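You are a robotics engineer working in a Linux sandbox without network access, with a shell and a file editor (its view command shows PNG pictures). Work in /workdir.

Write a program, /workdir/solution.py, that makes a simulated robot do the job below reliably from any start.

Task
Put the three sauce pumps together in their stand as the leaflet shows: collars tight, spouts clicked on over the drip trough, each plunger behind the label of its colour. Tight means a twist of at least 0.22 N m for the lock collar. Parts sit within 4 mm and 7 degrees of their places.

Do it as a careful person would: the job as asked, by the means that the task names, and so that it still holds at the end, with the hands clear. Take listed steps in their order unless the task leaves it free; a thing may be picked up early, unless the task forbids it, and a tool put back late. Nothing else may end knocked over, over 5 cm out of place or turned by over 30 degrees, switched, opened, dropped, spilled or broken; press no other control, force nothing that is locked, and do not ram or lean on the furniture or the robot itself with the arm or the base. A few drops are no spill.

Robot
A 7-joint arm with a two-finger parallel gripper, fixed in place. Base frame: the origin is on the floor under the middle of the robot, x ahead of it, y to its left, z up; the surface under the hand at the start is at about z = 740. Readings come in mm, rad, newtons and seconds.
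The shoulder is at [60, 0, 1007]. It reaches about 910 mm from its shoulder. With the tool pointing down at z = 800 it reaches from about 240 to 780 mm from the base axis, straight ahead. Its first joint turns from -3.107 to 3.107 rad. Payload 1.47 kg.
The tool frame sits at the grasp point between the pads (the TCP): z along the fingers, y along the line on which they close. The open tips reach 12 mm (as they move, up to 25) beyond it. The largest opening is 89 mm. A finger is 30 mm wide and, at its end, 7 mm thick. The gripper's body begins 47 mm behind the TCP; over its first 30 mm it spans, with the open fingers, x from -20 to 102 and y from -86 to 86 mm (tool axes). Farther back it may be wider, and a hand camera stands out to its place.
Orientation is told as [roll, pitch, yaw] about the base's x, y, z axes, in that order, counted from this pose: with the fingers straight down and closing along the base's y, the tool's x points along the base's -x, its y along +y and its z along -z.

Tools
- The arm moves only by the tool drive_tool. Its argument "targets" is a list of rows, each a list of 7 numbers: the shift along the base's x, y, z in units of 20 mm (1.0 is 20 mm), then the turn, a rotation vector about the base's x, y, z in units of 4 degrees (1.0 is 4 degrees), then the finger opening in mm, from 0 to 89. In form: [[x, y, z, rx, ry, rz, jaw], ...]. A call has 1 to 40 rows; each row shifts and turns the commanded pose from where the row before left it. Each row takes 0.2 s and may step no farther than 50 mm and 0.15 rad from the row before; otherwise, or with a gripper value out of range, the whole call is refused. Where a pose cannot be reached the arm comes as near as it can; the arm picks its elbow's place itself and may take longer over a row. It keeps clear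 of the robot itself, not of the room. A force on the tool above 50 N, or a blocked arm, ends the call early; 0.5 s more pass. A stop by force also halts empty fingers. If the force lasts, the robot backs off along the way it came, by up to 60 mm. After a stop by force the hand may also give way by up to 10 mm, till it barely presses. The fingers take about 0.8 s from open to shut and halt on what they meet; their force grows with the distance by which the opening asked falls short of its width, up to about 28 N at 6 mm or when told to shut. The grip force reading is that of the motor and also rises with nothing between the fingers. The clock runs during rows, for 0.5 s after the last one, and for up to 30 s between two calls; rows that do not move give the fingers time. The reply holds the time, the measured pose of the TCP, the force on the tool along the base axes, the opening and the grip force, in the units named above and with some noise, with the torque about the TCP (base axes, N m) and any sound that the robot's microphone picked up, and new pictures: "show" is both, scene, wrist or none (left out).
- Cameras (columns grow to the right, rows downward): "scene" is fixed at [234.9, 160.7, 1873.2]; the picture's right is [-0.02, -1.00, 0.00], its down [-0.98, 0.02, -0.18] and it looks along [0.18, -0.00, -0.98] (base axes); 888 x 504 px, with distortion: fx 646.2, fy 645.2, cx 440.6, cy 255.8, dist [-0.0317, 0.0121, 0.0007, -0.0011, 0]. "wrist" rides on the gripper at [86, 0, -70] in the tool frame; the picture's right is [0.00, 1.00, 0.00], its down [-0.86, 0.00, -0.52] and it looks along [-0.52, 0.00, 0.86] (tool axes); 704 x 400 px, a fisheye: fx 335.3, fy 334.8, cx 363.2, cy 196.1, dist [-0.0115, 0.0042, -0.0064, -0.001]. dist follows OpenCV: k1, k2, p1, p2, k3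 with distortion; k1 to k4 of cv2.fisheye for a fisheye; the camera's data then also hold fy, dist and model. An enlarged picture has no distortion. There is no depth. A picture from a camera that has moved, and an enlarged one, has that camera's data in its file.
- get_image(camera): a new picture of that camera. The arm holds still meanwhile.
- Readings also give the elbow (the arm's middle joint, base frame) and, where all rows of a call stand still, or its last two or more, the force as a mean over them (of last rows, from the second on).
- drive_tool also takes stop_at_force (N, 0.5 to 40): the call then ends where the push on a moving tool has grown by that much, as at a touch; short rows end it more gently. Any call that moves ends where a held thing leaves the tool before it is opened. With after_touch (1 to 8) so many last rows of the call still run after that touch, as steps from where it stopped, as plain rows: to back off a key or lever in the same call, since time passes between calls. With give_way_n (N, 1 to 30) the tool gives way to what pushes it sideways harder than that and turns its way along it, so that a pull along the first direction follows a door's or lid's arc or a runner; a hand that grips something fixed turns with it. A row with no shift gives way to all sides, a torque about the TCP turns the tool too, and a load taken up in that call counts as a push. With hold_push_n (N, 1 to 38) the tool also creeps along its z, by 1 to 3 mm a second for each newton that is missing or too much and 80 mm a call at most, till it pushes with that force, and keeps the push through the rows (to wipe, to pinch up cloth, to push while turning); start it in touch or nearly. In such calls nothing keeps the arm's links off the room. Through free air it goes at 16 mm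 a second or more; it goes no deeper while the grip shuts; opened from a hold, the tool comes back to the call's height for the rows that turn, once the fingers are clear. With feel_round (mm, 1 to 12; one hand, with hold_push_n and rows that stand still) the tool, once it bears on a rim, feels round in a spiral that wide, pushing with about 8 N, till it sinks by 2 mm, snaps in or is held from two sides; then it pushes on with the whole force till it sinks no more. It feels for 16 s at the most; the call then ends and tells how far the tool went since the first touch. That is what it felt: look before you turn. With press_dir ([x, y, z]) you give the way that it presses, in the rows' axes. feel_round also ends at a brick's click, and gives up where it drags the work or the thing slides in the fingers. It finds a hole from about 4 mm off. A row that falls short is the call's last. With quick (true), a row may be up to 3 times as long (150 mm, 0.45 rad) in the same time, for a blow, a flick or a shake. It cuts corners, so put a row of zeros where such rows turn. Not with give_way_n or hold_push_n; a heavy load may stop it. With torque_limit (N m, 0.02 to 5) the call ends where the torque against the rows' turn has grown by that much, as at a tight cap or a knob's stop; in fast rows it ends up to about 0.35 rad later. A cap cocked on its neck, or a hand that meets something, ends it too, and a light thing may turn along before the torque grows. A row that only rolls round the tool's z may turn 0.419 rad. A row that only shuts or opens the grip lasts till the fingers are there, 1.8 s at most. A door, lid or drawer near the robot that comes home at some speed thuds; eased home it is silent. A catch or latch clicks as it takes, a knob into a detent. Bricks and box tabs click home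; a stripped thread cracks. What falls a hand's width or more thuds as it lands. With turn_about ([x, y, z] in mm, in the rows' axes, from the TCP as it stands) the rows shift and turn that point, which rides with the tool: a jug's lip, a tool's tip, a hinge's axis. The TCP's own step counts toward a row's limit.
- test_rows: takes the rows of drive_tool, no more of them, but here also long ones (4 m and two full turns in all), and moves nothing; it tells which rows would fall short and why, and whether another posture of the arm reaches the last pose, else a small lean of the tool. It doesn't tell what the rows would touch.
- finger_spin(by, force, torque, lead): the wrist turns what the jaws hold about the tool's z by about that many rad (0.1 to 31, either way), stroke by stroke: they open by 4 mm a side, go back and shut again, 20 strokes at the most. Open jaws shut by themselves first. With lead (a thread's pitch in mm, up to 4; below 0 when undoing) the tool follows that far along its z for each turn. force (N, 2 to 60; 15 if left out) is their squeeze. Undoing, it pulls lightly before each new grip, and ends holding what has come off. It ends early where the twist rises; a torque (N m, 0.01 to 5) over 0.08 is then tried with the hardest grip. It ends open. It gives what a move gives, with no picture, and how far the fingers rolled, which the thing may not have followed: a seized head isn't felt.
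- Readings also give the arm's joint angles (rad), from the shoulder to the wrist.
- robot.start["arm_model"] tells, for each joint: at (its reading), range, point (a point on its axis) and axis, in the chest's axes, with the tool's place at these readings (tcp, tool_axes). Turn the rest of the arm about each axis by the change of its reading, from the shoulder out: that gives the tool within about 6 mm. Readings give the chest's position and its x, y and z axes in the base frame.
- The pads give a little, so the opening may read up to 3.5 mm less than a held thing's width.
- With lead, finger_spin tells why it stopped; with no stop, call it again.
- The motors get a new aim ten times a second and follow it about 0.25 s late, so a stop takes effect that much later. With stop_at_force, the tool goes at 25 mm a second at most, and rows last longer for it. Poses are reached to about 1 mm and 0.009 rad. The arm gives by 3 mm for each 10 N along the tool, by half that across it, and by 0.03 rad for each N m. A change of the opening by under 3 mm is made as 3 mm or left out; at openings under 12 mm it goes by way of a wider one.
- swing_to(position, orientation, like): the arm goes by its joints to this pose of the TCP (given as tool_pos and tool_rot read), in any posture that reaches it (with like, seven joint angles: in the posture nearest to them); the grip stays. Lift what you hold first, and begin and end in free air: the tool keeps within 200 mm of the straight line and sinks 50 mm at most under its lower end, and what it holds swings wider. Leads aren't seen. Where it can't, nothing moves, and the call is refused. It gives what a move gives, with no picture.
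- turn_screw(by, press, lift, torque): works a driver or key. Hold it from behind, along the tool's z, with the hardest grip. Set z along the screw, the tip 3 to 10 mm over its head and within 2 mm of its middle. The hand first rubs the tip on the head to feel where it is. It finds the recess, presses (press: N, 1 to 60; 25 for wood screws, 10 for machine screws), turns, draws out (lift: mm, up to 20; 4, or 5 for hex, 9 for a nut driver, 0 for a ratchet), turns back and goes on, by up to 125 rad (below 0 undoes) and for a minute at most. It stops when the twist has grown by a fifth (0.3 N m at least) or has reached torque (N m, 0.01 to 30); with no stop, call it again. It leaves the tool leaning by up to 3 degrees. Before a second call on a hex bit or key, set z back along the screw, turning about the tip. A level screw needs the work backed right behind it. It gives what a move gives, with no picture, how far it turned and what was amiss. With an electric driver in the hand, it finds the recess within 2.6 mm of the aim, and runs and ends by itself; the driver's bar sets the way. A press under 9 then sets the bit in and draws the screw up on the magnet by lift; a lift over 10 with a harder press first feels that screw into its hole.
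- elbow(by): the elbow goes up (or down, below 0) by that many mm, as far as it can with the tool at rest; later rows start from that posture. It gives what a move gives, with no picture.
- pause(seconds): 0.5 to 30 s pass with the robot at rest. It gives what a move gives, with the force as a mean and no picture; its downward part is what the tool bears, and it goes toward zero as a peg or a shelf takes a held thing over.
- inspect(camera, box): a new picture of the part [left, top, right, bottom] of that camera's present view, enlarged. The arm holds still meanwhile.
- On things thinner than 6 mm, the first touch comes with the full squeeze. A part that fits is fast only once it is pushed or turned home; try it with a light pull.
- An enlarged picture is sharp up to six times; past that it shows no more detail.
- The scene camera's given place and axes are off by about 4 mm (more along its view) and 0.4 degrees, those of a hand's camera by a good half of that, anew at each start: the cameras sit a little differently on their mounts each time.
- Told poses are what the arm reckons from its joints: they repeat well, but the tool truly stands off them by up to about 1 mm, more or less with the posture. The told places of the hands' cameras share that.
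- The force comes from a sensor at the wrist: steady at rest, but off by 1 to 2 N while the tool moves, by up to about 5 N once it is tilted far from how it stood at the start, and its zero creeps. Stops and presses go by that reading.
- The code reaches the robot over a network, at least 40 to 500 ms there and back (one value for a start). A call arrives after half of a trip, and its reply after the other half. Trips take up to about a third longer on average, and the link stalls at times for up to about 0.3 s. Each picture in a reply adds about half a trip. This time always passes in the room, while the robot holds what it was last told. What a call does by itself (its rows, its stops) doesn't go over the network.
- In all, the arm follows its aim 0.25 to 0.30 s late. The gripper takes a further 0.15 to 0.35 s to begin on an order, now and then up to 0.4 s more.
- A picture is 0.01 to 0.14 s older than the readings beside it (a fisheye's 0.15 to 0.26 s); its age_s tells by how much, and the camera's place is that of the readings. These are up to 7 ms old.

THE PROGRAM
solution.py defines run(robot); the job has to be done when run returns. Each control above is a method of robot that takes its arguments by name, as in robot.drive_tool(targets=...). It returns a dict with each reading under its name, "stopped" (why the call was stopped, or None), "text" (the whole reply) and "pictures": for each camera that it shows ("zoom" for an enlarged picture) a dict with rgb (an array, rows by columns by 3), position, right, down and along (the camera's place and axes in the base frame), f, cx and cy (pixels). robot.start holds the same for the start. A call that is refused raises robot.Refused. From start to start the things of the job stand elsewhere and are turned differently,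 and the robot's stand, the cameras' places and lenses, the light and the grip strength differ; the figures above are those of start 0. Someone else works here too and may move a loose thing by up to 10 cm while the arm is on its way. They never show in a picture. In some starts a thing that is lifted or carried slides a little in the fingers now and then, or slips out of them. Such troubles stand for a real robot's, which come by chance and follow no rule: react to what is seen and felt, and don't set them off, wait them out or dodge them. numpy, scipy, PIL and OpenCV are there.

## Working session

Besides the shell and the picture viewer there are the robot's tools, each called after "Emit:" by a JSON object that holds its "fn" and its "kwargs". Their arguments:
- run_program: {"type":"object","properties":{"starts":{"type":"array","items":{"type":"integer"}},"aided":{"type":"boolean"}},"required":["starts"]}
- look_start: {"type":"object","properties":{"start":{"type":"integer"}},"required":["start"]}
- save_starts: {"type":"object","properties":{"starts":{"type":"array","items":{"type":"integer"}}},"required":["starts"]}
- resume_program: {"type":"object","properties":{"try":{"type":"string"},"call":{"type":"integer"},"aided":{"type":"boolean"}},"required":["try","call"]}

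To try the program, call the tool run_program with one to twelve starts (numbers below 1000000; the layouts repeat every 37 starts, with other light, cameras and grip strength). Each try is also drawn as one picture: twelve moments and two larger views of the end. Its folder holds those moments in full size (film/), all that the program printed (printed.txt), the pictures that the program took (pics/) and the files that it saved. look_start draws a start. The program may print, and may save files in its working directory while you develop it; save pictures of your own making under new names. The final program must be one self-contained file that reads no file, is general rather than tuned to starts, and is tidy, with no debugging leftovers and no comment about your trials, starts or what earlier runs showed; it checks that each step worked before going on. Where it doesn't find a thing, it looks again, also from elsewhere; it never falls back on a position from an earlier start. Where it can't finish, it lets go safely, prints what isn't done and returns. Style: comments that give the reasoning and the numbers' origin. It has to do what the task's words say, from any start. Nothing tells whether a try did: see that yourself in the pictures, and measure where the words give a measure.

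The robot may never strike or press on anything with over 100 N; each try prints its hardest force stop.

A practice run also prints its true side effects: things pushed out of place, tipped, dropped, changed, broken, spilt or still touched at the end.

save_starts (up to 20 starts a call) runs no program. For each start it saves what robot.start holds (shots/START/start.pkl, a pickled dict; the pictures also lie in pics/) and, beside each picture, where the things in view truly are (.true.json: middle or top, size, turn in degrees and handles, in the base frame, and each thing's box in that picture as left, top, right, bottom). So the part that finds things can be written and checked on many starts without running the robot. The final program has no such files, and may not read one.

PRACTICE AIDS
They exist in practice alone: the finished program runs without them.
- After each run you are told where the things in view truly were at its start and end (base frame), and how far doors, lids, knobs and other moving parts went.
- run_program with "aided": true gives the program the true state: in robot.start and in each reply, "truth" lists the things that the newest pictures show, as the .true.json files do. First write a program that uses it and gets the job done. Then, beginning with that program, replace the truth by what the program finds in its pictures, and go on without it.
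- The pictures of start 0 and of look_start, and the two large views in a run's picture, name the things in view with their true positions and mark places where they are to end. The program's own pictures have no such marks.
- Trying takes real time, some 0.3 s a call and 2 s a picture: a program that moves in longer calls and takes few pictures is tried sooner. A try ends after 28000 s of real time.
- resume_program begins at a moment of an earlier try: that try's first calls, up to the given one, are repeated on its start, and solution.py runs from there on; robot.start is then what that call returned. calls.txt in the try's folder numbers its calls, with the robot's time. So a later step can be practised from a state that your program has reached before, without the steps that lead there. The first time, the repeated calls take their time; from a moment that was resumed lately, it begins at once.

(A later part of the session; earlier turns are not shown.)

View /workdir/tmp/a.png

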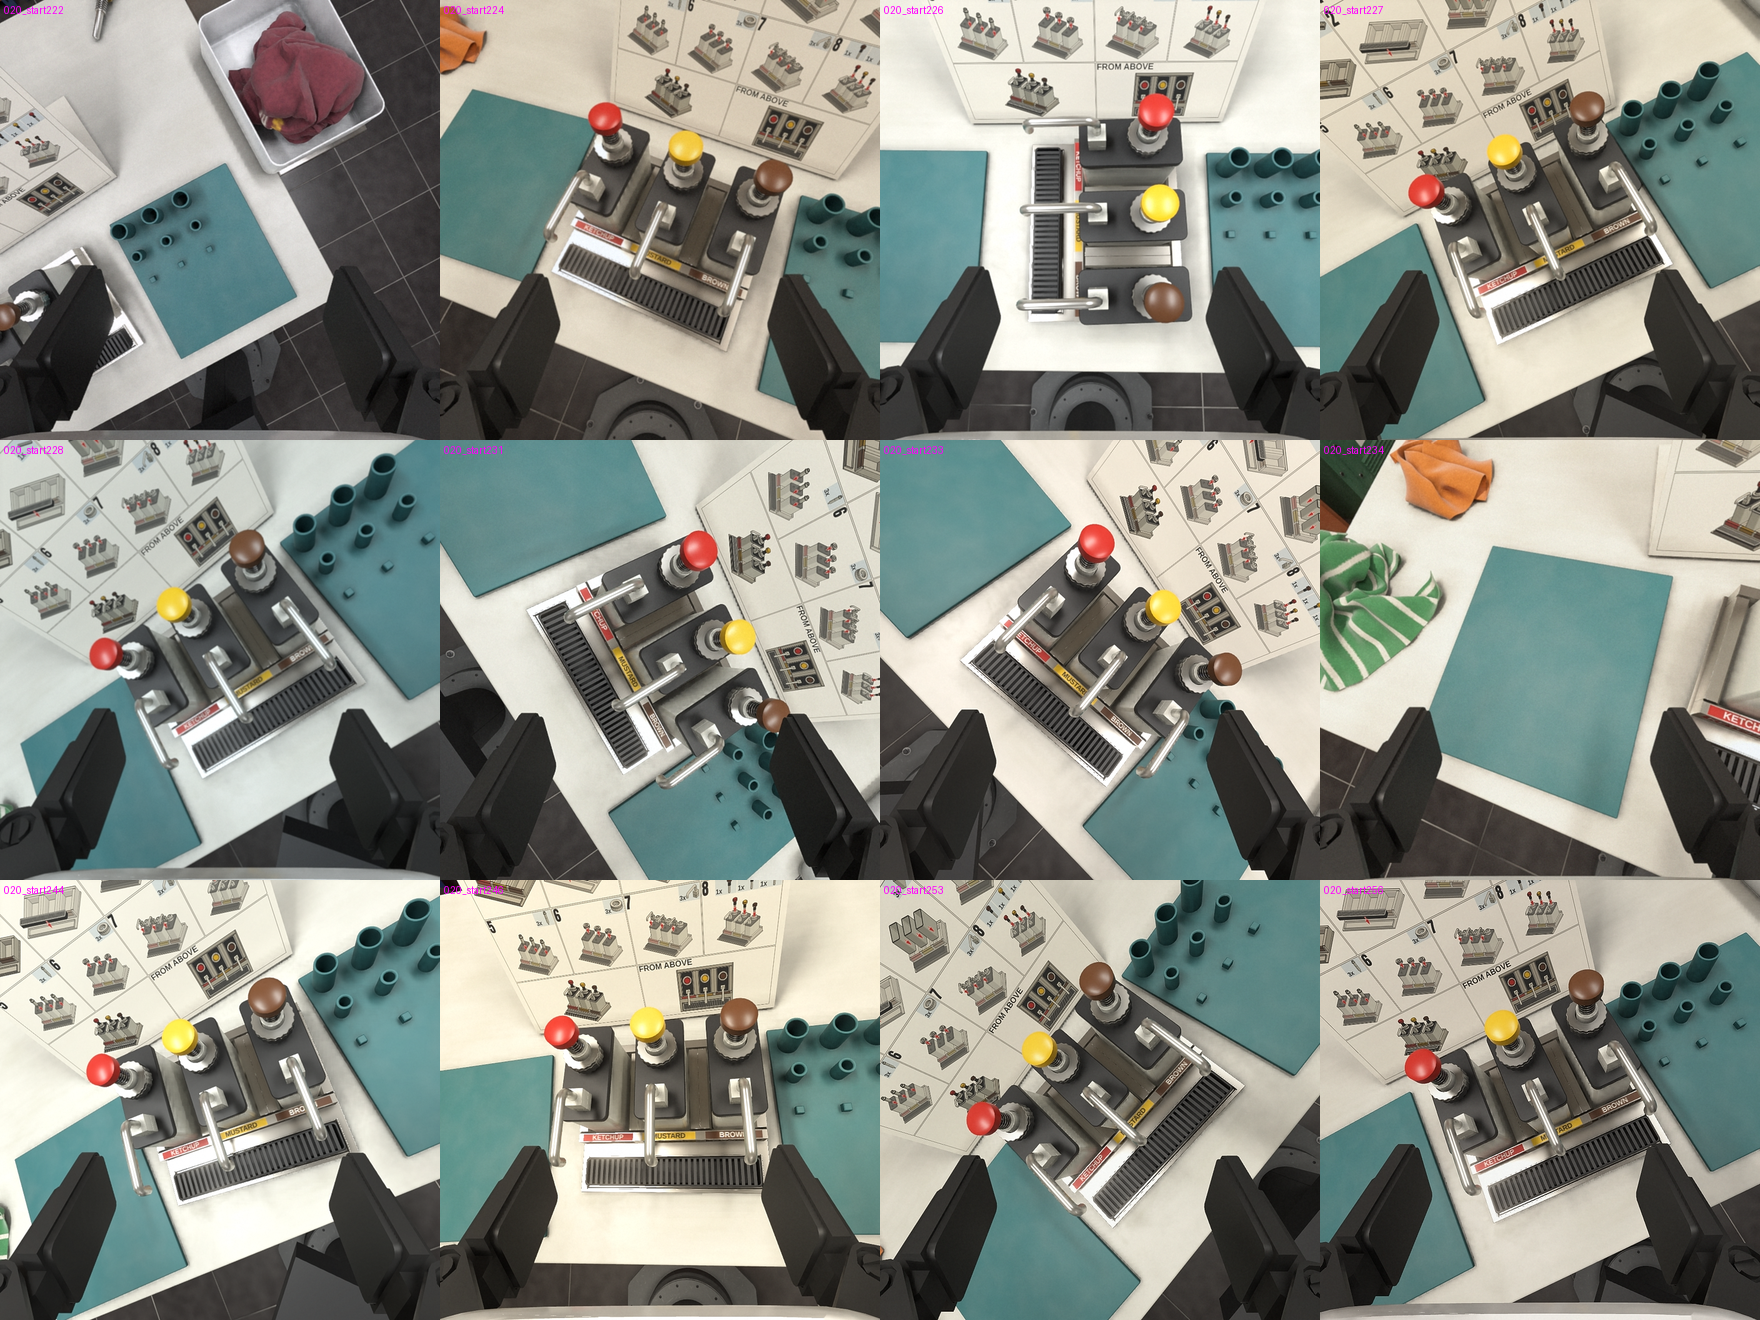

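Emit:
{"fn": "run_program", "kwargs": {"starts": [284,286,262,266,267,269,271,272,274,277,279,296]}}

```text
start 284: the program ran to its end; ended at 1295 s after 537 calls; force stops 0; side effects: none; picture: runs/021_start284/film.png
truly, at the start (base frame, mm): sauce stand middle [486.0, 137.0, 759.0], turned -178.0 degrees; sauce jar middle [554.0, 534.0, 803.0], turned -86.0 degrees; sauce jar middle [591.0, 441.0, 803.0], turned 95.0 degrees; sauce jar middle [567.0, 358.0, 803.0], turned -86.0 degrees; pump lid middle [411.0, 435.0, 761.0], turned -86.0 degrees; pump lid middle [405.0, 523.0, 761.0], turned -86.0 degrees; pump barrel middle [602.0, -83.0, 812.0], turned -90.0 degrees; red plunger middle [548.0, -83.0, 794.0], turned -90.0 degrees; pump barrel middle [602.0, -145.0, 812.0], turned -90.0 degrees; yellow plunger middle [548.0, -145.0, 794.0], turned -90.0 degrees; pump lid middle [418.0, 347.0, 761.0], turned -86.0 degrees; pump barrel middle [673.0, -211.0, 804.0], turned -80.0 degrees; brown plunger middle [548.0, -207.0, 794.0], turned -90.0 degrees; drip trough middle [480.0, -282.0, 758.0], turned 0.0 degrees; lock collar middle [367.0, -83.0, 756.0], turned -90.0 degrees; pump spout middle [459.0, -83.0, 776.0], turned -90.0 degrees
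truly, at the end (base frame, mm): sauce stand middle [486.0, 137.0, 759.0], turned -178.0 degrees; sauce jar middle [578.0, 104.0, 803.0], turned 2.0 degrees; sauce jar middle [488.0, 102.0, 803.0], turned -177.0 degrees; sauce jar middle [398.0, 98.0, 803.0], turned 1.0 degrees; pump lid middle [488.0, 102.0, 864.0], turned -178.0 degrees; pump lid middle [399.0, 98.0, 864.0], turned -179.0 degrees; pump barrel middle [578.0, 85.0, 830.0], turned -56.0 degrees; red plunger middle [579.0, 85.0, 891.0], turned -76.0 degrees; pump barrel middle [400.0, 80.0, 830.0], turned -58.0 degrees; yellow plunger middle [489.0, 84.0, 891.0], turned -71.0 degrees; pump lid middle [577.0, 103.0, 864.0], turned -178.0 degrees; pump barrel middle [489.0, 83.0, 830.0], turned -47.0 degrees; brown plunger middle [400.0, 80.0, 891.0], turned -56.0 degrees; drip trough middle [484.0, 221.0, 758.0], turned 2.0 degrees; lock collar middle [578.0, 85.0, 878.0], turned -40.0 degrees; pump spout middle [484.0, 176.0, 895.0], turned -177.0 degrees
Trying again: the drip trough slipped out of the fingers.
Trying again: the jar is not as it was seen before.
The three pumps are put together.

start 286: the program ran to its end; ended at 1098 s after 506 calls; force stops 0; side effects: none; picture: runs/021_start286/film.png
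truly, at the start (base frame, mm): sauce stand middle [437.0, 390.0, 759.0], turned 139.0 degrees; sauce jar middle [164.0, 699.0, 803.0], turned -43.0 degrees; sauce jar middle [229.0, 639.0, 803.0], turned -43.0 degrees; sauce jar middle [294.0, 580.0, 803.0], turned -43.0 degrees; pump lid middle [127.0, 529.0, 761.0], turned -43.0 degrees; pump lid middle [62.0, 589.0, 761.0], turned -43.0 degrees; pump barrel middle [626.0, 296.0, 812.0], turned -45.0 degrees; red plunger middle [588.0, 258.0, 794.0], turned -45.0 degrees; pump barrel middle [808.0, 207.0, 804.0], turned -71.0 degrees; yellow plunger middle [631.0, 214.0, 794.0], turned -45.0 degrees; pump lid middle [192.0, 469.0, 761.0], turned -43.0 degrees; pump barrel middle [698.0, 254.0, 812.0], turned -142.0 degrees; brown plunger middle [675.0, 171.0, 794.0], turned -45.0 degrees; drip trough middle [680.0, 69.0, 758.0], turned 45.0 degrees; lock collar middle [460.0, 130.0, 756.0], turned -45.0 degrees; pump spout middle [525.0, 195.0, 776.0], turned -45.0 degrees
truly, at the end (base frame, mm): sauce stand middle [437.0, 390.0, 759.0], turned 139.0 degrees; sauce jar middle [346.0, 424.0, 803.0], turned -41.0 degrees; sauce jar middle [414.0, 364.0, 803.0], turned -41.0 degrees; sauce jar middle [481.0, 305.0, 803.0], turned -41.0 degrees; pump lid middle [414.0, 363.0, 864.0], turned 139.0 degrees; pump lid middle [482.0, 305.0, 864.0], turned 139.0 degrees; pump barrel middle [334.0, 411.0, 830.0], turned -26.0 degrees; red plunger middle [471.0, 293.0, 891.0], turned -43.0 degrees; pump barrel middle [470.0, 292.0, 830.0], turned -9.0 degrees; yellow plunger middle [403.0, 350.0, 891.0], turned -11.0 degrees; pump lid middle [346.0, 424.0, 864.0], turned 139.0 degrees; pump barrel middle [403.0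, 350.0, 830.0], turned -109.0 degrees; brown plunger middle [335.0, 411.0, 891.0], turned -9.0 degrees; drip trough middle [493.0, 453.0, 758.0], turned -42.0 degrees; lock collar middle [334.0, 411.0, 878.0], turned -6.0 degrees; pump spout middle [395.0, 480.0, 895.0], turned 139.0 degrees
The three pumps are put together.

start 262: the program ran to its end; ended at 1383 s after 586 calls; force stops 0; side effects: none; picture: runs/021_start262/film.png
truly, at the start (base frame, mm): sauce stand middle [337.0, 366.0, 759.0], turned -44.0 degrees; sauce jar middle [109.0, 705.0, 803.0], turned -47.0 degrees; sauce jar middle [170.0, 641.0, 803.0], turned -47.0 degrees; sauce jar middle [230.0, 577.0, 803.0], turned -47.0 degrees; pump lid middle [61.0, 538.0, 761.0], turned -47.0 degrees; pump lid middle [0.0, 602.0, 761.0], turned -47.0 degrees; pump barrel middle [583.0, 290.0, 812.0], turned -118.0 degrees; red plunger middle [430.0, 240.0, 752.0], turned 134.0 degrees; pump barrel middle [734.0, 233.0, 804.0], turned -130.0 degrees; yellow plunger middle [561.0, 214.0, 794.0], turned -45.0 degrees; pump lid middle [113.0, 427.0, 761.0], turned 144.0 degrees; pump barrel middle [643.0, 209.0, 812.0], turned -45.0 degrees; brown plunger middle [605.0, 171.0, 794.0], turned -45.0 degrees; drip trough middle [610.0, 69.0, 758.0], turned 45.0 degrees; lock collar middle [389.0, 130.0, 756.0], turned -45.0 degrees; pump spout middle [454.0, 195.0, 776.0], turned -45.0 degrees
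truly, at the end (base frame, mm): sauce stand middle [337.0, 366.0, 759.0], turned -44.0 degrees; sauce jar middle [297.0, 454.0, 803.0], turned -44.0 degrees; sauce jar middle [362.0, 392.0, 803.0], turned -43.0 degrees; sauce jar middle [427.0, 329.0, 803.0], turned -43.0 degrees; pump lid middle [427.0, 329.0, 864.0], turned -43.0 degrees; pump lid middle [362.0, 391.0, 864.0], turned -42.0 degrees; pump barrel middle [309.0, 467.0, 830.0], turned -87.0 degrees; red plunger middle [309.0, 466.0, 891.0], turned 56.0 degrees; pump barrel middle [440.0, 341.0, 830.0], turned -98.0 degrees; yellow plunger middle [374.0, 404.0, 891.0], turned -28.0 degrees; pump lid middle [297.0, 453.0, 864.0], turned -44.0 degrees; pump barrel middle [374.0, 404.0, 830.0], turned -13.0 degrees; brown plunger middle [440.0, 342.0, 891.0], turned -12.0 degrees; drip trough middle [279.0, 306.0, 758.0], turned 136.0 degrees; lock collar middle [439.0, 342.0, 878.0], turned -22.0 degrees; pump spout middle [245.0, 400.0, 895.0], turned -44.0 degrees
Trying again: the spout slipped out of the fingers.
Trying again: the spout slipped out of the fingers.
The three pumps are put together.

start 266: the program ran to its end; ended at 1061 s after 517 calls; force stops 0; side effects: none; picture: runs/021_start266/film.png
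truly, at the start (base frame, mm): sauce stand middle [365.0, 330.0, 759.0], turned -41.0 degrees; sauce jar middle [128.0, 656.0, 803.0], turned -45.0 degrees; sauce jar middle [191.0, 594.0, 803.0], turned -45.0 degrees; sauce jar middle [253.0, 532.0, 803.0], turned -45.0 degrees; pump lid middle [85.0, 488.0, 761.0], turned -45.0 degrees; pump lid middle [-17.0, 556.0, 761.0], turned -26.0 degrees; pump barrel middle [590.0, 261.0, 812.0], turned -45.0 degrees; red plunger middle [552.0, 223.0, 794.0], turned -45.0 degrees; pump barrel middle [634.0, 217.0, 812.0], turned -45.0 degrees; yellow plunger middle [596.0, 179.0, 794.0], turned -45.0 degrees; pump lid middle [147.0, 426.0, 761.0], turned -45.0 degrees; pump barrel middle [734.0, 210.0, 804.0], turned 179.0 degrees; brown plunger middle [640.0, 135.0, 794.0], turned -45.0 degrees; drip trough middle [645.0, 34.0, 758.0], turned 45.0 degrees; lock collar middle [424.0, 95.0, 756.0], turned -45.0 degrees; pump spout middle [489.0, 160.0, 776.0], turned -45.0 degrees
truly, at the end (base frame, mm): sauce stand middle [365.0, 330.0, 759.0], turned -41.0 degrees; sauce jar middle [321.0, 416.0, 803.0], turned -40.0 degrees; sauce jar middle [389.0, 357.0, 803.0], turned -40.0 degrees; sauce jar middle [457.0, 298.0, 803.0], turned -41.0 degrees; pump lid middle [321.0, 416.0, 864.0], turned -40.0 degrees; pump lid middle [389.0, 356.0, 864.0], turned -40.0 degrees; pump barrel middle [332.0, 430.0, 830.0], turned -8.0 degrees; red plunger middle [332.0, 430.0, 891.0], turned -10.0 degrees; pump barrel middle [401.0, 370.0, 830.0], turned -10.0 degrees; yellow plunger middle [401.0, 371.0, 891.0], turned -8.0 degrees; pump lid middle [457.0, 298.0, 864.0], turned -40.0 degrees; pump barrel middle [469.0, 312.0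, 830.0], turned -162.0 degrees; brown plunger middle [469.0, 312.0, 891.0], turned -30.0 degrees; drip trough middle [309.0, 267.0, 758.0], turned 139.0 degrees; lock collar middle [469.0, 312.0, 878.0], turned -36.0 degrees; pump spout middle [409.0, 241.0, 895.0], turned -40.0 degrees
Trying again: the jar is not as it was seen before.
The three pumps are put together.

start 267: the program ran to its end; ended at 981 s after 311 calls; force stops 0; side effects: none; picture: runs/021_start267/film.png
truly, at the start (base frame, mm): sauce stand middle [403.0, 376.0, 759.0], turned -43.0 degrees; sauce jar middle [191.0, 701.0, 803.0], turned -45.0 degrees; sauce jar middle [280.0, 666.0, 803.0], turned 118.0 degrees; sauce jar middle [316.0, 577.0, 803.0], turned -45.0 degrees; pump lid middle [148.0, 532.0, 761.0], turned -45.0 degrees; pump lid middle [85.0, 594.0, 761.0], turned -45.0 degrees; pump barrel middle [809.0, 212.0, 804.0], turned -16.0 degrees; red plunger middle [588.0, 258.0, 794.0], turned -45.0 degrees; pump barrel middle [670.0, 253.0, 812.0], turned -45.0 degrees; yellow plunger middle [631.0, 214.0, 794.0], turned -45.0 degrees; pump lid middle [211.0, 470.0, 761.0], turned -45.0 degrees; pump barrel middle [713.0, 209.0, 812.0], turned -45.0 degrees; brown plunger middle [675.0, 171.0, 794.0], turned -45.0 degrees; drip trough middle [680.0, 69.0, 758.0], turned 45.0 degrees; lock collar middle [460.0, 130.0, 756.0], turned -45.0 degrees; pump spout middle [525.0, 195.0, 776.0], turned -45.0 degrees
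truly, at the end (base frame, mm): sauce stand middle [403.0, 376.0, 759.0], turned -43.0 degrees; sauce jar middle [229.0, 692.0, 808.0], turned 27.0 degrees; sauce jar middle [493.0, 340.0, 803.0], turned 136.0 degrees; sauce jar middle [336.0, 525.0, 801.0], turned -43.0 degrees; pump lid middle [148.0, 532.0, 761.0], turned -45.0 degrees; pump lid middle [85.0, 594.0, 761.0], turned -45.0 degrees; pump barrel middle [809.0, 212.0, 804.0], turned -16.0 degrees; red plunger middle [588.0, 258.0, 794.0], turned -45.0 degrees; pump barrel middle [670.0, 253.0, 812.0], turned -45.0 degrees; yellow plunger middle [631.0, 214.0, 794.0], turned -45.0 degrees; pump lid middle [211.0, 470.0, 761.0], turned -45.0 degrees; pump barrel middle [713.0, 209.0, 812.0], turned -45.0 degrees; brown plunger middle [675.0, 171.0, 794.0], turned -45.0 degrees; drip trough middle [345.0, 316.0, 758.0], turned 136.0 degrees; lock collar middle [460.0, 130.0, 756.0], turned -45.0 degrees; pump spout middle [525.0, 195.0, 776.0], turned -45.0 degrees
Trying again: the jar slipped out of the fingers.
Trying again: a move ended early (stopped in row 3: the force on the tool changed by as much as was asked; the commanded pose now lies on the row's line, as far along as the tool got).
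Trying again: there is no way to take hold of the jar.
Trying again: there is no way to take hold of the jar.
Trying again: there is no way to take hold of the jar.
Trying again: there is no way to take hold of the jar.
Trying again: there is no way to take hold of the jar.
Trying again: there is no way to take hold of the jar.
Trying again: there is no way to take hold of the jar.
Trying again: there is no way to take hold of the jar.
Trying again: a move ended early (stopped in row 2: the force on the tool changed by as much as was asked; the commanded pose now lies on the row's line, as far along as the tool got).
Trying again: a move ended early (stopped in row 3: the force on the tool changed by as much as was asked; the commanded pose now lies on the row's line, as far along as the tool got).
Stopping, as too many attempts have failed. Not done: jar (1 of 3 in place), lid (0 of 3 in place), barrel (0 of 3 in place), collar (0 of 3 in place), spout (0 of 3 in place), plunger (0 of 3 in place).

start 269: the program ran to its end; ended at 1025 s after 503 calls; force stops 0; side effects: none; picture: runs/021_start269/film.png
truly, at the start (base frame, mm): sauce stand middle [331.0, 360.0, 759.0], turned -51.0 degrees; sauce jar middle [129.0, 738.0, 803.0], turned 164.0 degrees; sauce jar middle [162.0, 634.0, 803.0], turned -45.0 degrees; sauce jar middle [225.0, 572.0, 803.0], turned -45.0 degrees; pump lid middle [56.0, 527.0, 761.0], turned -45.0 degrees; pump lid middle [-6.0, 589.0, 761.0], turned -45.0 degrees; pump barrel middle [555.0, 296.0, 812.0], turned -45.0 degrees; red plunger middle [517.0, 258.0, 794.0], turned -45.0 degrees; pump barrel middle [599.0, 253.0, 812.0], turned -45.0 degrees; yellow plunger middle [561.0, 214.0, 794.0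], turned -45.0 degrees; pump lid middle [119.0, 466.0, 761.0], turned -45.0 degrees; pump barrel middle [706.0, 262.0, 804.0], turned -164.0 degrees; brown plunger middle [605.0, 171.0, 794.0], turned -45.0 degrees; drip trough middle [610.0, 69.0, 758.0], turned 45.0 degrees; lock collar middle [389.0, 130.0, 756.0], turned -45.0 degrees; pump spout middle [454.0, 195.0, 776.0], turned -45.0 degrees
truly, at the end (base frame, mm): sauce stand middle [331.0, 360.0, 759.0], turned -51.0 degrees; sauce jar middle [358.0, 381.0, 803.0], turned 129.0 degrees; sauce jar middle [303.0, 452.0, 803.0], turned -52.0 degrees; sauce jar middle [415.0, 311.0, 803.0], turned -51.0 degrees; pump lid middle [358.0, 381.0, 864.0], turned -51.0 degrees; pump lid middle [302.0, 452.0, 864.0], turned -51.0 degrees; pump barrel middle [316.0, 464.0, 830.0], turned -21.0 degrees; red plunger middle [316.0, 465.0, 891.0], turned -7.0 degrees; pump barrel middle [372.0, 392.0, 830.0], turned -21.0 degrees; yellow plunger middle [372.0, 392.0, 891.0], turned -21.0 degrees; pump lid middle [414.0, 311.0, 864.0], turned -51.0 degrees; pump barrel middle [428.0, 323.0, 830.0], turned -140.0 degrees; brown plunger middle [428.0, 324.0, 891.0], turned -19.0 degrees; drip trough middle [265.0, 308.0, 758.0], turned 129.0 degrees; lock collar middle [428.0, 323.0, 878.0], turned -30.0 degrees; pump spout middle [357.0, 264.0, 895.0], turned -51.0 degrees
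The three pumps are put together.

start 271: the program ran to its end; ended at 1183 s after 323 calls; force stops 0; side effects: none; picture: runs/021_start271/film.png
truly, at the start (base frame, mm): sauce stand middle [439.0, 115.0, 759.0], turned -95.0 degrees; sauce jar middle [562.0, 520.0, 803.0], turned -96.0 degrees; sauce jar middle [500.0, 435.0, 803.0], turned -89.0 degrees; sauce jar middle [502.0, 347.0, 803.0], turned -89.0 degrees; pump lid middle [350.0, 432.0, 761.0], turned -89.0 degrees; pump lid middle [332.0, 519.0, 761.0], turned -98.0 degrees; pump barrel middle [552.0, -83.0, 812.0], turned -90.0 degrees; red plunger middle [498.0, -83.0, 794.0], turned -90.0 degrees; pump barrel middle [552.0, -145.0, 812.0], turned -90.0 degrees; yellow plunger middle [498.0, -145.0, 794.0], turned -90.0 degrees; pump lid middle [352.0, 343.0, 761.0], turned -89.0 degrees; pump barrel middle [598.0, -210.0, 804.0], turned 83.0 degrees; brown plunger middle [498.0, -207.0, 794.0], turned -90.0 degrees; drip trough middle [430.0, -282.0, 758.0], turned 0.0 degrees; lock collar middle [317.0, -83.0, 756.0], turned -90.0 degrees; pump spout middle [409.0, -83.0, 776.0], turned -90.0 degrees
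truly, at the end (base frame, mm): sauce stand middle [439.0, 115.0, 759.0], turned -95.0 degrees; sauce jar middle [523.0, 336.0, 776.0], turned -40.0 degrees; sauce jar middle [475.0, 112.0, 803.0], turned -95.0 degrees; sauce jar middle [466.0, 22.0, 803.0], turned -95.0 degrees; pump lid middle [350.0, 432.0, 761.0], turned -89.0 degrees; pump lid middle [332.0, 519.0, 761.0], turned -98.0 degrees; pump barrel middle [552.0, -83.0, 812.0], turned -90.0 degrees; red plunger middle [498.0, -83.0, 794.0], turned -90.0 degrees; pump barrel middle [552.0, -145.0, 812.0], turned -90.0 degrees; yellow plunger middle [498.0, -145.0, 794.0], turned -90.0 degrees; pump lid middle [352.0, 343.0, 761.0], turned -89.0 degrees; pump barrel middle [598.0, -210.0, 804.0], turned 83.0 degrees; brown plunger middle [498.0, -207.0, 794.0], turned -90.0 degrees; drip trough middle [354.0, 123.0, 758.0], turned 85.0 degrees; lock collar middle [317.0, -83.0, 756.0], turned -90.0 degrees; pump spout middle [409.0, -83.0, 776.0], turned -90.0 degrees
Trying again: the jar slipped out of the fingers.
Trying again: there is no way to take hold of the jar.
Trying again: there is no way to take hold of the jar.
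Trying again: there is no way to take hold of the jar.
Trying again: there is no way to take hold of the jar.
Trying again: there is no way to take hold of the jar.
Trying again: there is no way to take hold of the jar.
Trying again: there is no way to take hold of the jar.
Trying again: the jar is not as it was seen before.
Trying again: the jar is not as it was seen before.
Trying again: the arm does not reach there.
Stopping, as time is up. Not done: jar (2 of 3 in place), lid (0 of 3 in place), barrel (0 of 3 in place), collar (0 of 3 in place), spout (0 of 3 in place), plunger (0 of 3 in place).

start 272: the program ran to its end; ended at 1215 s after 588 calls; force stops 0; side effects: none; picture: runs/021_start272/film.png
truly, at the start (base frame, mm): sauce stand middle [453.0, 23.0, 759.0], turned -94.0 degrees; sauce jar middle [553.0, 435.0, 803.0], turned -83.0 degrees; sauce jar middle [517.0, 337.0, 803.0], turned -86.0 degrees; sauce jar middle [523.0, 249.0, 803.0], turned -86.0 degrees; pump lid middle [368.0, 327.0, 761.0], turned -86.0 degrees; pump lid middle [362.0, 415.0, 761.0], turned -86.0 degrees; pump barrel middle [552.0, -183.0, 812.0], turned -90.0 degrees; red plunger middle [498.0, -183.0, 794.0], turned -90.0 degrees; pump barrel middle [605.0, -307.0, 804.0], turned 177.0 degrees; yellow plunger middle [498.0, -245.0, 794.0], turned -90.0 degrees; pump lid middle [373.0, 239.0, 761.0], turned -86.0 degrees; pump barrel middle [631.0, -369.0, 804.0], turned -108.0 degrees; brown plunger middle [498.0, -307.0, 794.0], turned -90.0 degrees; drip trough middle [430.0, -382.0, 758.0], turned 0.0 degrees; lock collar middle [317.0, -183.0, 756.0], turned -90.0 degrees; pump spout middle [409.0, -183.0, 776.0], turned -90.0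 degrees
truly, at the end (base frame, mm): sauce stand middle [453.0, 23.0, 759.0], turned -94.0 degrees; sauce jar middle [496.0, 110.0, 803.0], turned -93.0 degrees; sauce jar middle [490.0, 21.0, 803.0], turned -94.0 degrees; sauce jar middle [482.0, -69.0, 803.0], turned -93.0 degrees; pump lid middle [482.0, -69.0, 864.0], turned -93.0 degrees; pump lid middle [489.0, 21.0, 864.0], turned -93.0 degrees; pump barrel middle [508.0, 20.0, 830.0], turned -77.0 degrees; red plunger middle [515.0, 108.0, 891.0], turned -60.0 degrees; pump barrel middle [514.0, 108.0, 830.0], turned -139.0 degrees; yellow plunger middle [508.0, 20.0, 891.0], turned -66.0 degrees; pump lid middle [496.0, 109.0, 864.0], turned -93.0 degrees; pump barrel middle [500.0, -70.0, 830.0], turned -82.0 degrees; brown plunger middle [500.0, -70.0, 891.0], turned -57.0 degrees; drip trough middle [370.0, 30.0, 758.0], turned 86.0 degrees; lock collar middle [500.0, -69.0, 878.0], turned -72.0 degrees; pump spout middle [407.0, -65.0, 895.0], turned -92.0 degrees
Trying again: the jar slipped out of the fingers.
Trying again: the lid slipped out of the fingers.
Trying again: the spout slipped out of the fingers.
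The three pumps are put together.

start 274: the program ran to its end; ended at 1196 s after 522 calls; force stops 0; side effects: none; picture: runs/021_start274/film.png
truly, at the start (base frame, mm): sauce stand middle [310.0, 389.0, 759.0], turned -45.0 degrees; sauce jar middle [102.0, 794.0, 801.0], turned -59.0 degrees; sauce jar middle [110.0, 662.0, 803.0], turned -42.0 degrees; sauce jar middle [175.0, 603.0, 803.0], turned -42.0 degrees; pump lid middle [9.0, 551.0, 761.0], turned -42.0 degrees; pump lid middle [-56.0, 610.0, 761.0], turned -42.0 degrees; pump barrel middle [520.0, 332.0, 812.0], turned -45.0 degrees; red plunger middle [481.0, 294.0, 794.0], turned -45.0 degrees; pump barrel middle [712.0, 319.0, 804.0], turned 103.0 degrees; yellow plunger middle [525.0, 250.0, 794.0], turned -45.0 degrees; pump lid middle [75.0, 492.0, 761.0], turned -42.0 degrees; pump barrel middle [641.0, 261.0, 804.0], turned 118.0 degrees; brown plunger middle [569.0, 206.0, 794.0], turned -45.0 degrees; drip trough middle [585.0, 110.0, 758.0], turned 42.0 degrees; lock collar middle [354.0, 166.0, 756.0], turned -45.0 degrees; pump spout middle [419.0, 231.0, 776.0], turned -45.0 degrees
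truly, at the end (base frame, mm): sauce stand middle [310.0, 389.0, 759.0], turned -45.0 degrees; sauce jar middle [272.0, 480.0, 803.0], turned -45.0 degrees; sauce jar middle [337.0, 415.0, 803.0], turned -45.0 degrees; sauce jar middle [401.0, 352.0, 803.0], turned -44.0 degrees; pump lid middle [338.0, 415.0, 864.0], turned -45.0 degrees; pump lid middle [272.0, 480.0, 864.0], turned -45.0 degrees; red plunger middle [285.0, 494.0, 891.0], turned -13.0 degrees; pump barrel middle [414.0, 365.0, 830.0], turned 120.0 degrees; yellow plunger middle [351.0, 429.0, 891.0], turned -13.0 degrees; pump lid middle [401.0, 351.0, 864.0], turned -44.0 degrees; pump barrel middle [351.0, 428.0, 830.0], turned 151.0 degrees; brown plunger middle [414.0, 365.0, 891.0], turned -16.0 degrees; drip trough middle [251.0, 331.0, 758.0], turned 135.0 degrees; lock collar middle [414.0, 364.0, 878.0], turned -41.0 degrees; pump spout middle [349.0, 298.0, 895.0], turned -44.0 degrees; lock collar middle [351.0, 428.0, 878.0], turned 4.0 degrees
Trying again: the lid slipped out of the fingers.
The three pumps are put together.

start 277: the program ran to its end; ended at 1021 s after 504 calls; force stops 0; side effects: none; picture: runs/021_start277/film.png
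truly, at the start (base frame, mm): sauce stand middle [483.0, 142.0, 759.0], turned -89.0 degrees; sauce jar middle [553.0, 529.0, 803.0], turned -88.0 degrees; sauce jar middle [601.0, 445.0, 803.0], turned -80.0 degrees; sauce jar middle [558.0, 352.0, 803.0], turned -88.0 degrees; pump lid middle [405.0, 436.0, 761.0], turned -88.0 degrees; pump lid middle [403.0, 524.0, 761.0], turned -88.0 degrees; pump barrel middle [602.0, -83.0, 812.0], turned -90.0 degrees; red plunger middle [548.0, -83.0, 794.0], turned -90.0 degrees; pump barrel middle [684.0, -220.0, 804.0], turned 139.0 degrees; yellow plunger middle [548.0, -145.0, 794.0], turned -90.0 degrees; pump lid middle [408.0, 347.0, 761.0], turned -88.0 degrees; pump barrel middle [602.0, -207.0, 812.0], turned -90.0 degrees; brown plunger middle [548.0, -207.0, 794.0], turned -90.0 degrees; drip trough middle [480.0, -282.0, 758.0], turned 0.0 degrees; lock collar middle [367.0, -83.0, 756.0], turned -90.0 degrees; pump spout middle [459.0, -83.0, 776.0], turned -90.0 degrees
truly, at the end (base frame, mm): sauce stand middle [483.0, 142.0, 759.0], turned -89.0 degrees; sauce jar middle [517.0, 233.0, 803.0], turned -88.0 degrees; sauce jar middle [518.0, 143.0, 803.0], turned -88.0 degrees; sauce jar middle [520.0, 53.0, 803.0], turned -88.0 degrees; pump lid middle [518.0, 143.0, 864.0], turned -88.0 degrees; pump lid middle [517.0, 233.0, 864.0], turned -88.0 degrees; pump barrel middle [538.0, 53.0, 830.0], turned -73.0 degrees; red plunger middle [535.0, 234.0, 891.0], turned -42.0 degrees; pump barrel middle [534.0, 234.0, 830.0], turned -178.0 degrees; yellow plunger middle [537.0, 144.0, 891.0], turned -57.0 degrees; pump lid middle [520.0, 53.0, 864.0], turned -88.0 degrees; pump barrel middle [536.0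, 144.0, 830.0], turned -58.0 degrees; brown plunger middle [539.0, 54.0, 891.0], turned -70.0 degrees; drip trough middle [399.0, 142.0, 758.0], turned 91.0 degrees; lock collar middle [538.0, 54.0, 878.0], turned -126.0 degrees; pump spout middle [443.0, 140.0, 895.0], turned -88.0 degrees
The three pumps are put together.

start 279: the program ran to its end; ended at 1137 s after 565 calls; force stops 0; side effects: none; picture: runs/021_start279/film.png
truly, at the start (base frame, mm): sauce stand middle [399.0, 364.0, 759.0], turned -45.0 degrees; sauce jar middle [143.0, 680.0, 803.0], turned -38.0 degrees; sauce jar middle [215.0, 618.0, 803.0], turned -44.0 degrees; sauce jar middle [297.0, 588.0, 803.0], turned 145.0 degrees; pump lid middle [111.0, 510.0, 761.0], turned -44.0 degrees; pump lid middle [48.0, 571.0, 761.0], turned -44.0 degrees; pump barrel middle [675.0, 282.0, 812.0], turned -26.0 degrees; red plunger middle [588.0, 258.0, 794.0], turned -45.0 degrees; pump barrel middle [745.0, 52.0, 804.0], turned -29.0 degrees; yellow plunger middle [631.0, 214.0, 794.0], turned -45.0 degrees; pump lid middle [175.0, 448.0, 761.0], turned -44.0 degrees; pump barrel middle [713.0, 209.0, 812.0], turned -45.0 degrees; brown plunger middle [675.0, 171.0, 794.0], turned -45.0 degrees; drip trough middle [680.0, 69.0, 758.0], turned 45.0 degrees; lock collar middle [437.0, 133.0, 756.0], turned 80.0 degrees; pump spout middle [525.0, 195.0, 776.0], turned -45.0 degrees
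truly, at the end (base frame, mm): sauce stand middle [399.0, 364.0, 759.0], turned -45.0 degrees; sauce jar middle [425.0, 388.0, 803.0], turned -45.0 degrees; sauce jar middle [362.0, 454.0, 803.0], turned -44.0 degrees; sauce jar middle [489.0, 326.0, 803.0], turned 136.0 degrees; pump lid middle [425.0, 388.0, 864.0], turned -45.0 degrees; pump lid middle [363.0, 453.0, 864.0], turned -44.0 degrees; pump barrel middle [438.0, 401.0, 830.0], turned -11.0 degrees; red plunger middle [376.0, 467.0, 891.0], turned -14.0 degrees; pump barrel middle [376.0, 466.0, 830.0], turned 32.0 degrees; yellow plunger middle [438.0, 401.0, 891.0], turned -14.0 degrees; pump lid middle [489.0, 327.0, 864.0], turned -44.0 degrees; pump barrel middle [501.0, 340.0, 830.0], turned -29.0 degrees; brown plunger middle [501.0, 340.0, 891.0], turned -28.0 degrees; drip trough middle [339.0, 305.0, 758.0], turned 135.0 degrees; lock collar middle [502.0, 340.0, 878.0], turned 102.0 degrees; pump spout middle [373.0, 335.0, 895.0], turned -45.0 degrees
Trying again: the jar is not as it was seen before.
Trying again: the collar slipped out of the fingers.
The three pumps are put together.

start 296: the program ran to its end; ended at 1148 s after 509 calls; force stops 0; side effects: none; picture: runs/021_start296/film.png
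truly, at the start (base frame, mm): sauce stand middle [495.0, 140.0, 759.0], turned -86.0 degrees; sauce jar middle [618.0, 544.0, 803.0], turned 1.0 degrees; sauce jar middle [549.0, 440.0, 803.0], turned -89.0 degrees; sauce jar middle [551.0, 352.0, 803.0], turned -89.0 degrees; pump lid middle [399.0, 437.0, 761.0], turned -89.0 degrees; pump lid middle [397.0, 525.0, 761.0], turned -89.0 degrees; pump barrel middle [602.0, -83.0, 812.0], turned -90.0 degrees; red plunger middle [548.0, -83.0, 794.0], turned -90.0 degrees; pump barrel middle [602.0, -145.0, 812.0], turned -90.0 degrees; yellow plunger middle [548.0, -145.0, 794.0], turned -90.0 degrees; pump lid middle [401.0, 349.0, 761.0], turned -89.0 degrees; pump barrel middle [641.0, -280.0, 804.0], turned -95.0 degrees; brown plunger middle [548.0, -207.0, 794.0], turned -90.0 degrees; drip trough middle [480.0, -282.0, 758.0], turned 0.0 degrees; lock collar middle [367.0, -83.0, 756.0], turned -90.0 degrees; pump spout middle [459.0, -83.0, 776.0], turned -90.0 degrees
truly, at the end (base frame, mm): sauce stand middle [495.0, 140.0, 759.0], turned -86.0 degrees; sauce jar middle [523.0, 232.0, 803.0], turned -85.0 degrees; sauce jar middle [531.0, 142.0, 803.0], turned -86.0 degrees; sauce jar middle [538.0, 52.0, 803.0], turned -85.0 degrees; pump lid middle [531.0, 141.0, 864.0], turned -86.0 degrees; pump lid middle [522.0, 231.0, 864.0], turned -85.0 degrees; pump barrel middle [557.0, 55.0, 830.0], turned -70.0 degrees; red plunger middle [541.0, 233.0, 891.0], turned -55.0 degrees; pump barrel middle [540.0, 233.0, 830.0], turned -56.0 degrees; yellow plunger middle [549.0, 143.0, 891.0], turned -56.0 degrees; pump lid middle [539.0, 52.0, 864.0], turned -85.0 degrees; pump barrel middle [549.0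, 143.0, 830.0], turned -44.0 degrees; brown plunger middle [558.0, 55.0, 891.0], turned -56.0 degrees; drip trough middle [411.0, 134.0, 758.0], turned 94.0 degrees; lock collar middle [557.0, 54.0, 878.0], turned -127.0 degrees; pump spout middle [457.0, 136.0, 895.0], turned -86.0 degrees
The three pumps are put together.
```

```bash
cd /workdir; ls src tmp | head -80; wc -l src/*
```

```text
src:
00_about.py
10_geometry.py
15_debug.py
20_shapes.py
30_vision.py
35_search.py
40_world.py
50_arm.py
55_plan.py
60_worker.py
70_job.py

tmp:
_final.py
_old.py
_sol.py
a.png
a.py
a.txt
a1.py
a2.py
a2.txt
a3.py
a4.py
b.txt
b2.txt
ba.py
build.sh
c1.py
c2.py
c3.py
cal.py
cases.py
d1.py
d2.py
d3.py
e1.py
e2.py
e3.py
e4.py
e5.py
e6.py
ends.py
f2.py
f2a.txt
f3.py
fake.py
fix0.npy
fix9.npy
fix9b.npy
fix_012_start1.npy
fix_012_start16.npy
fix_012_start19.npy
fix_012_start22.npy
fix_012_start3.npy
fix_012_start4.npy
fix_46.npy
l.py
lib.py
load.txt
load2.txt
m1.png
m2.png
mont.py
names.py
o1
o1.txt
o2
o2.txt
p1.py
p2.py
p3.py
p4.py
p5.py
p6.py
pl5.pkl
pl8.pkl
q1.py
q10.py
    14 src/00_about.py
   143 src/10_geometry.py
    47 src/15_debug.py
   284 src/20_shapes.py
   170 src/30_vision.py
   142 src/35_search.py
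   425 src/40_world.py
   153 src/50_arm.py
   437 src/55_plan.py
   177 src/60_worker.py
   485 src/70_job.py
  2477 total
```

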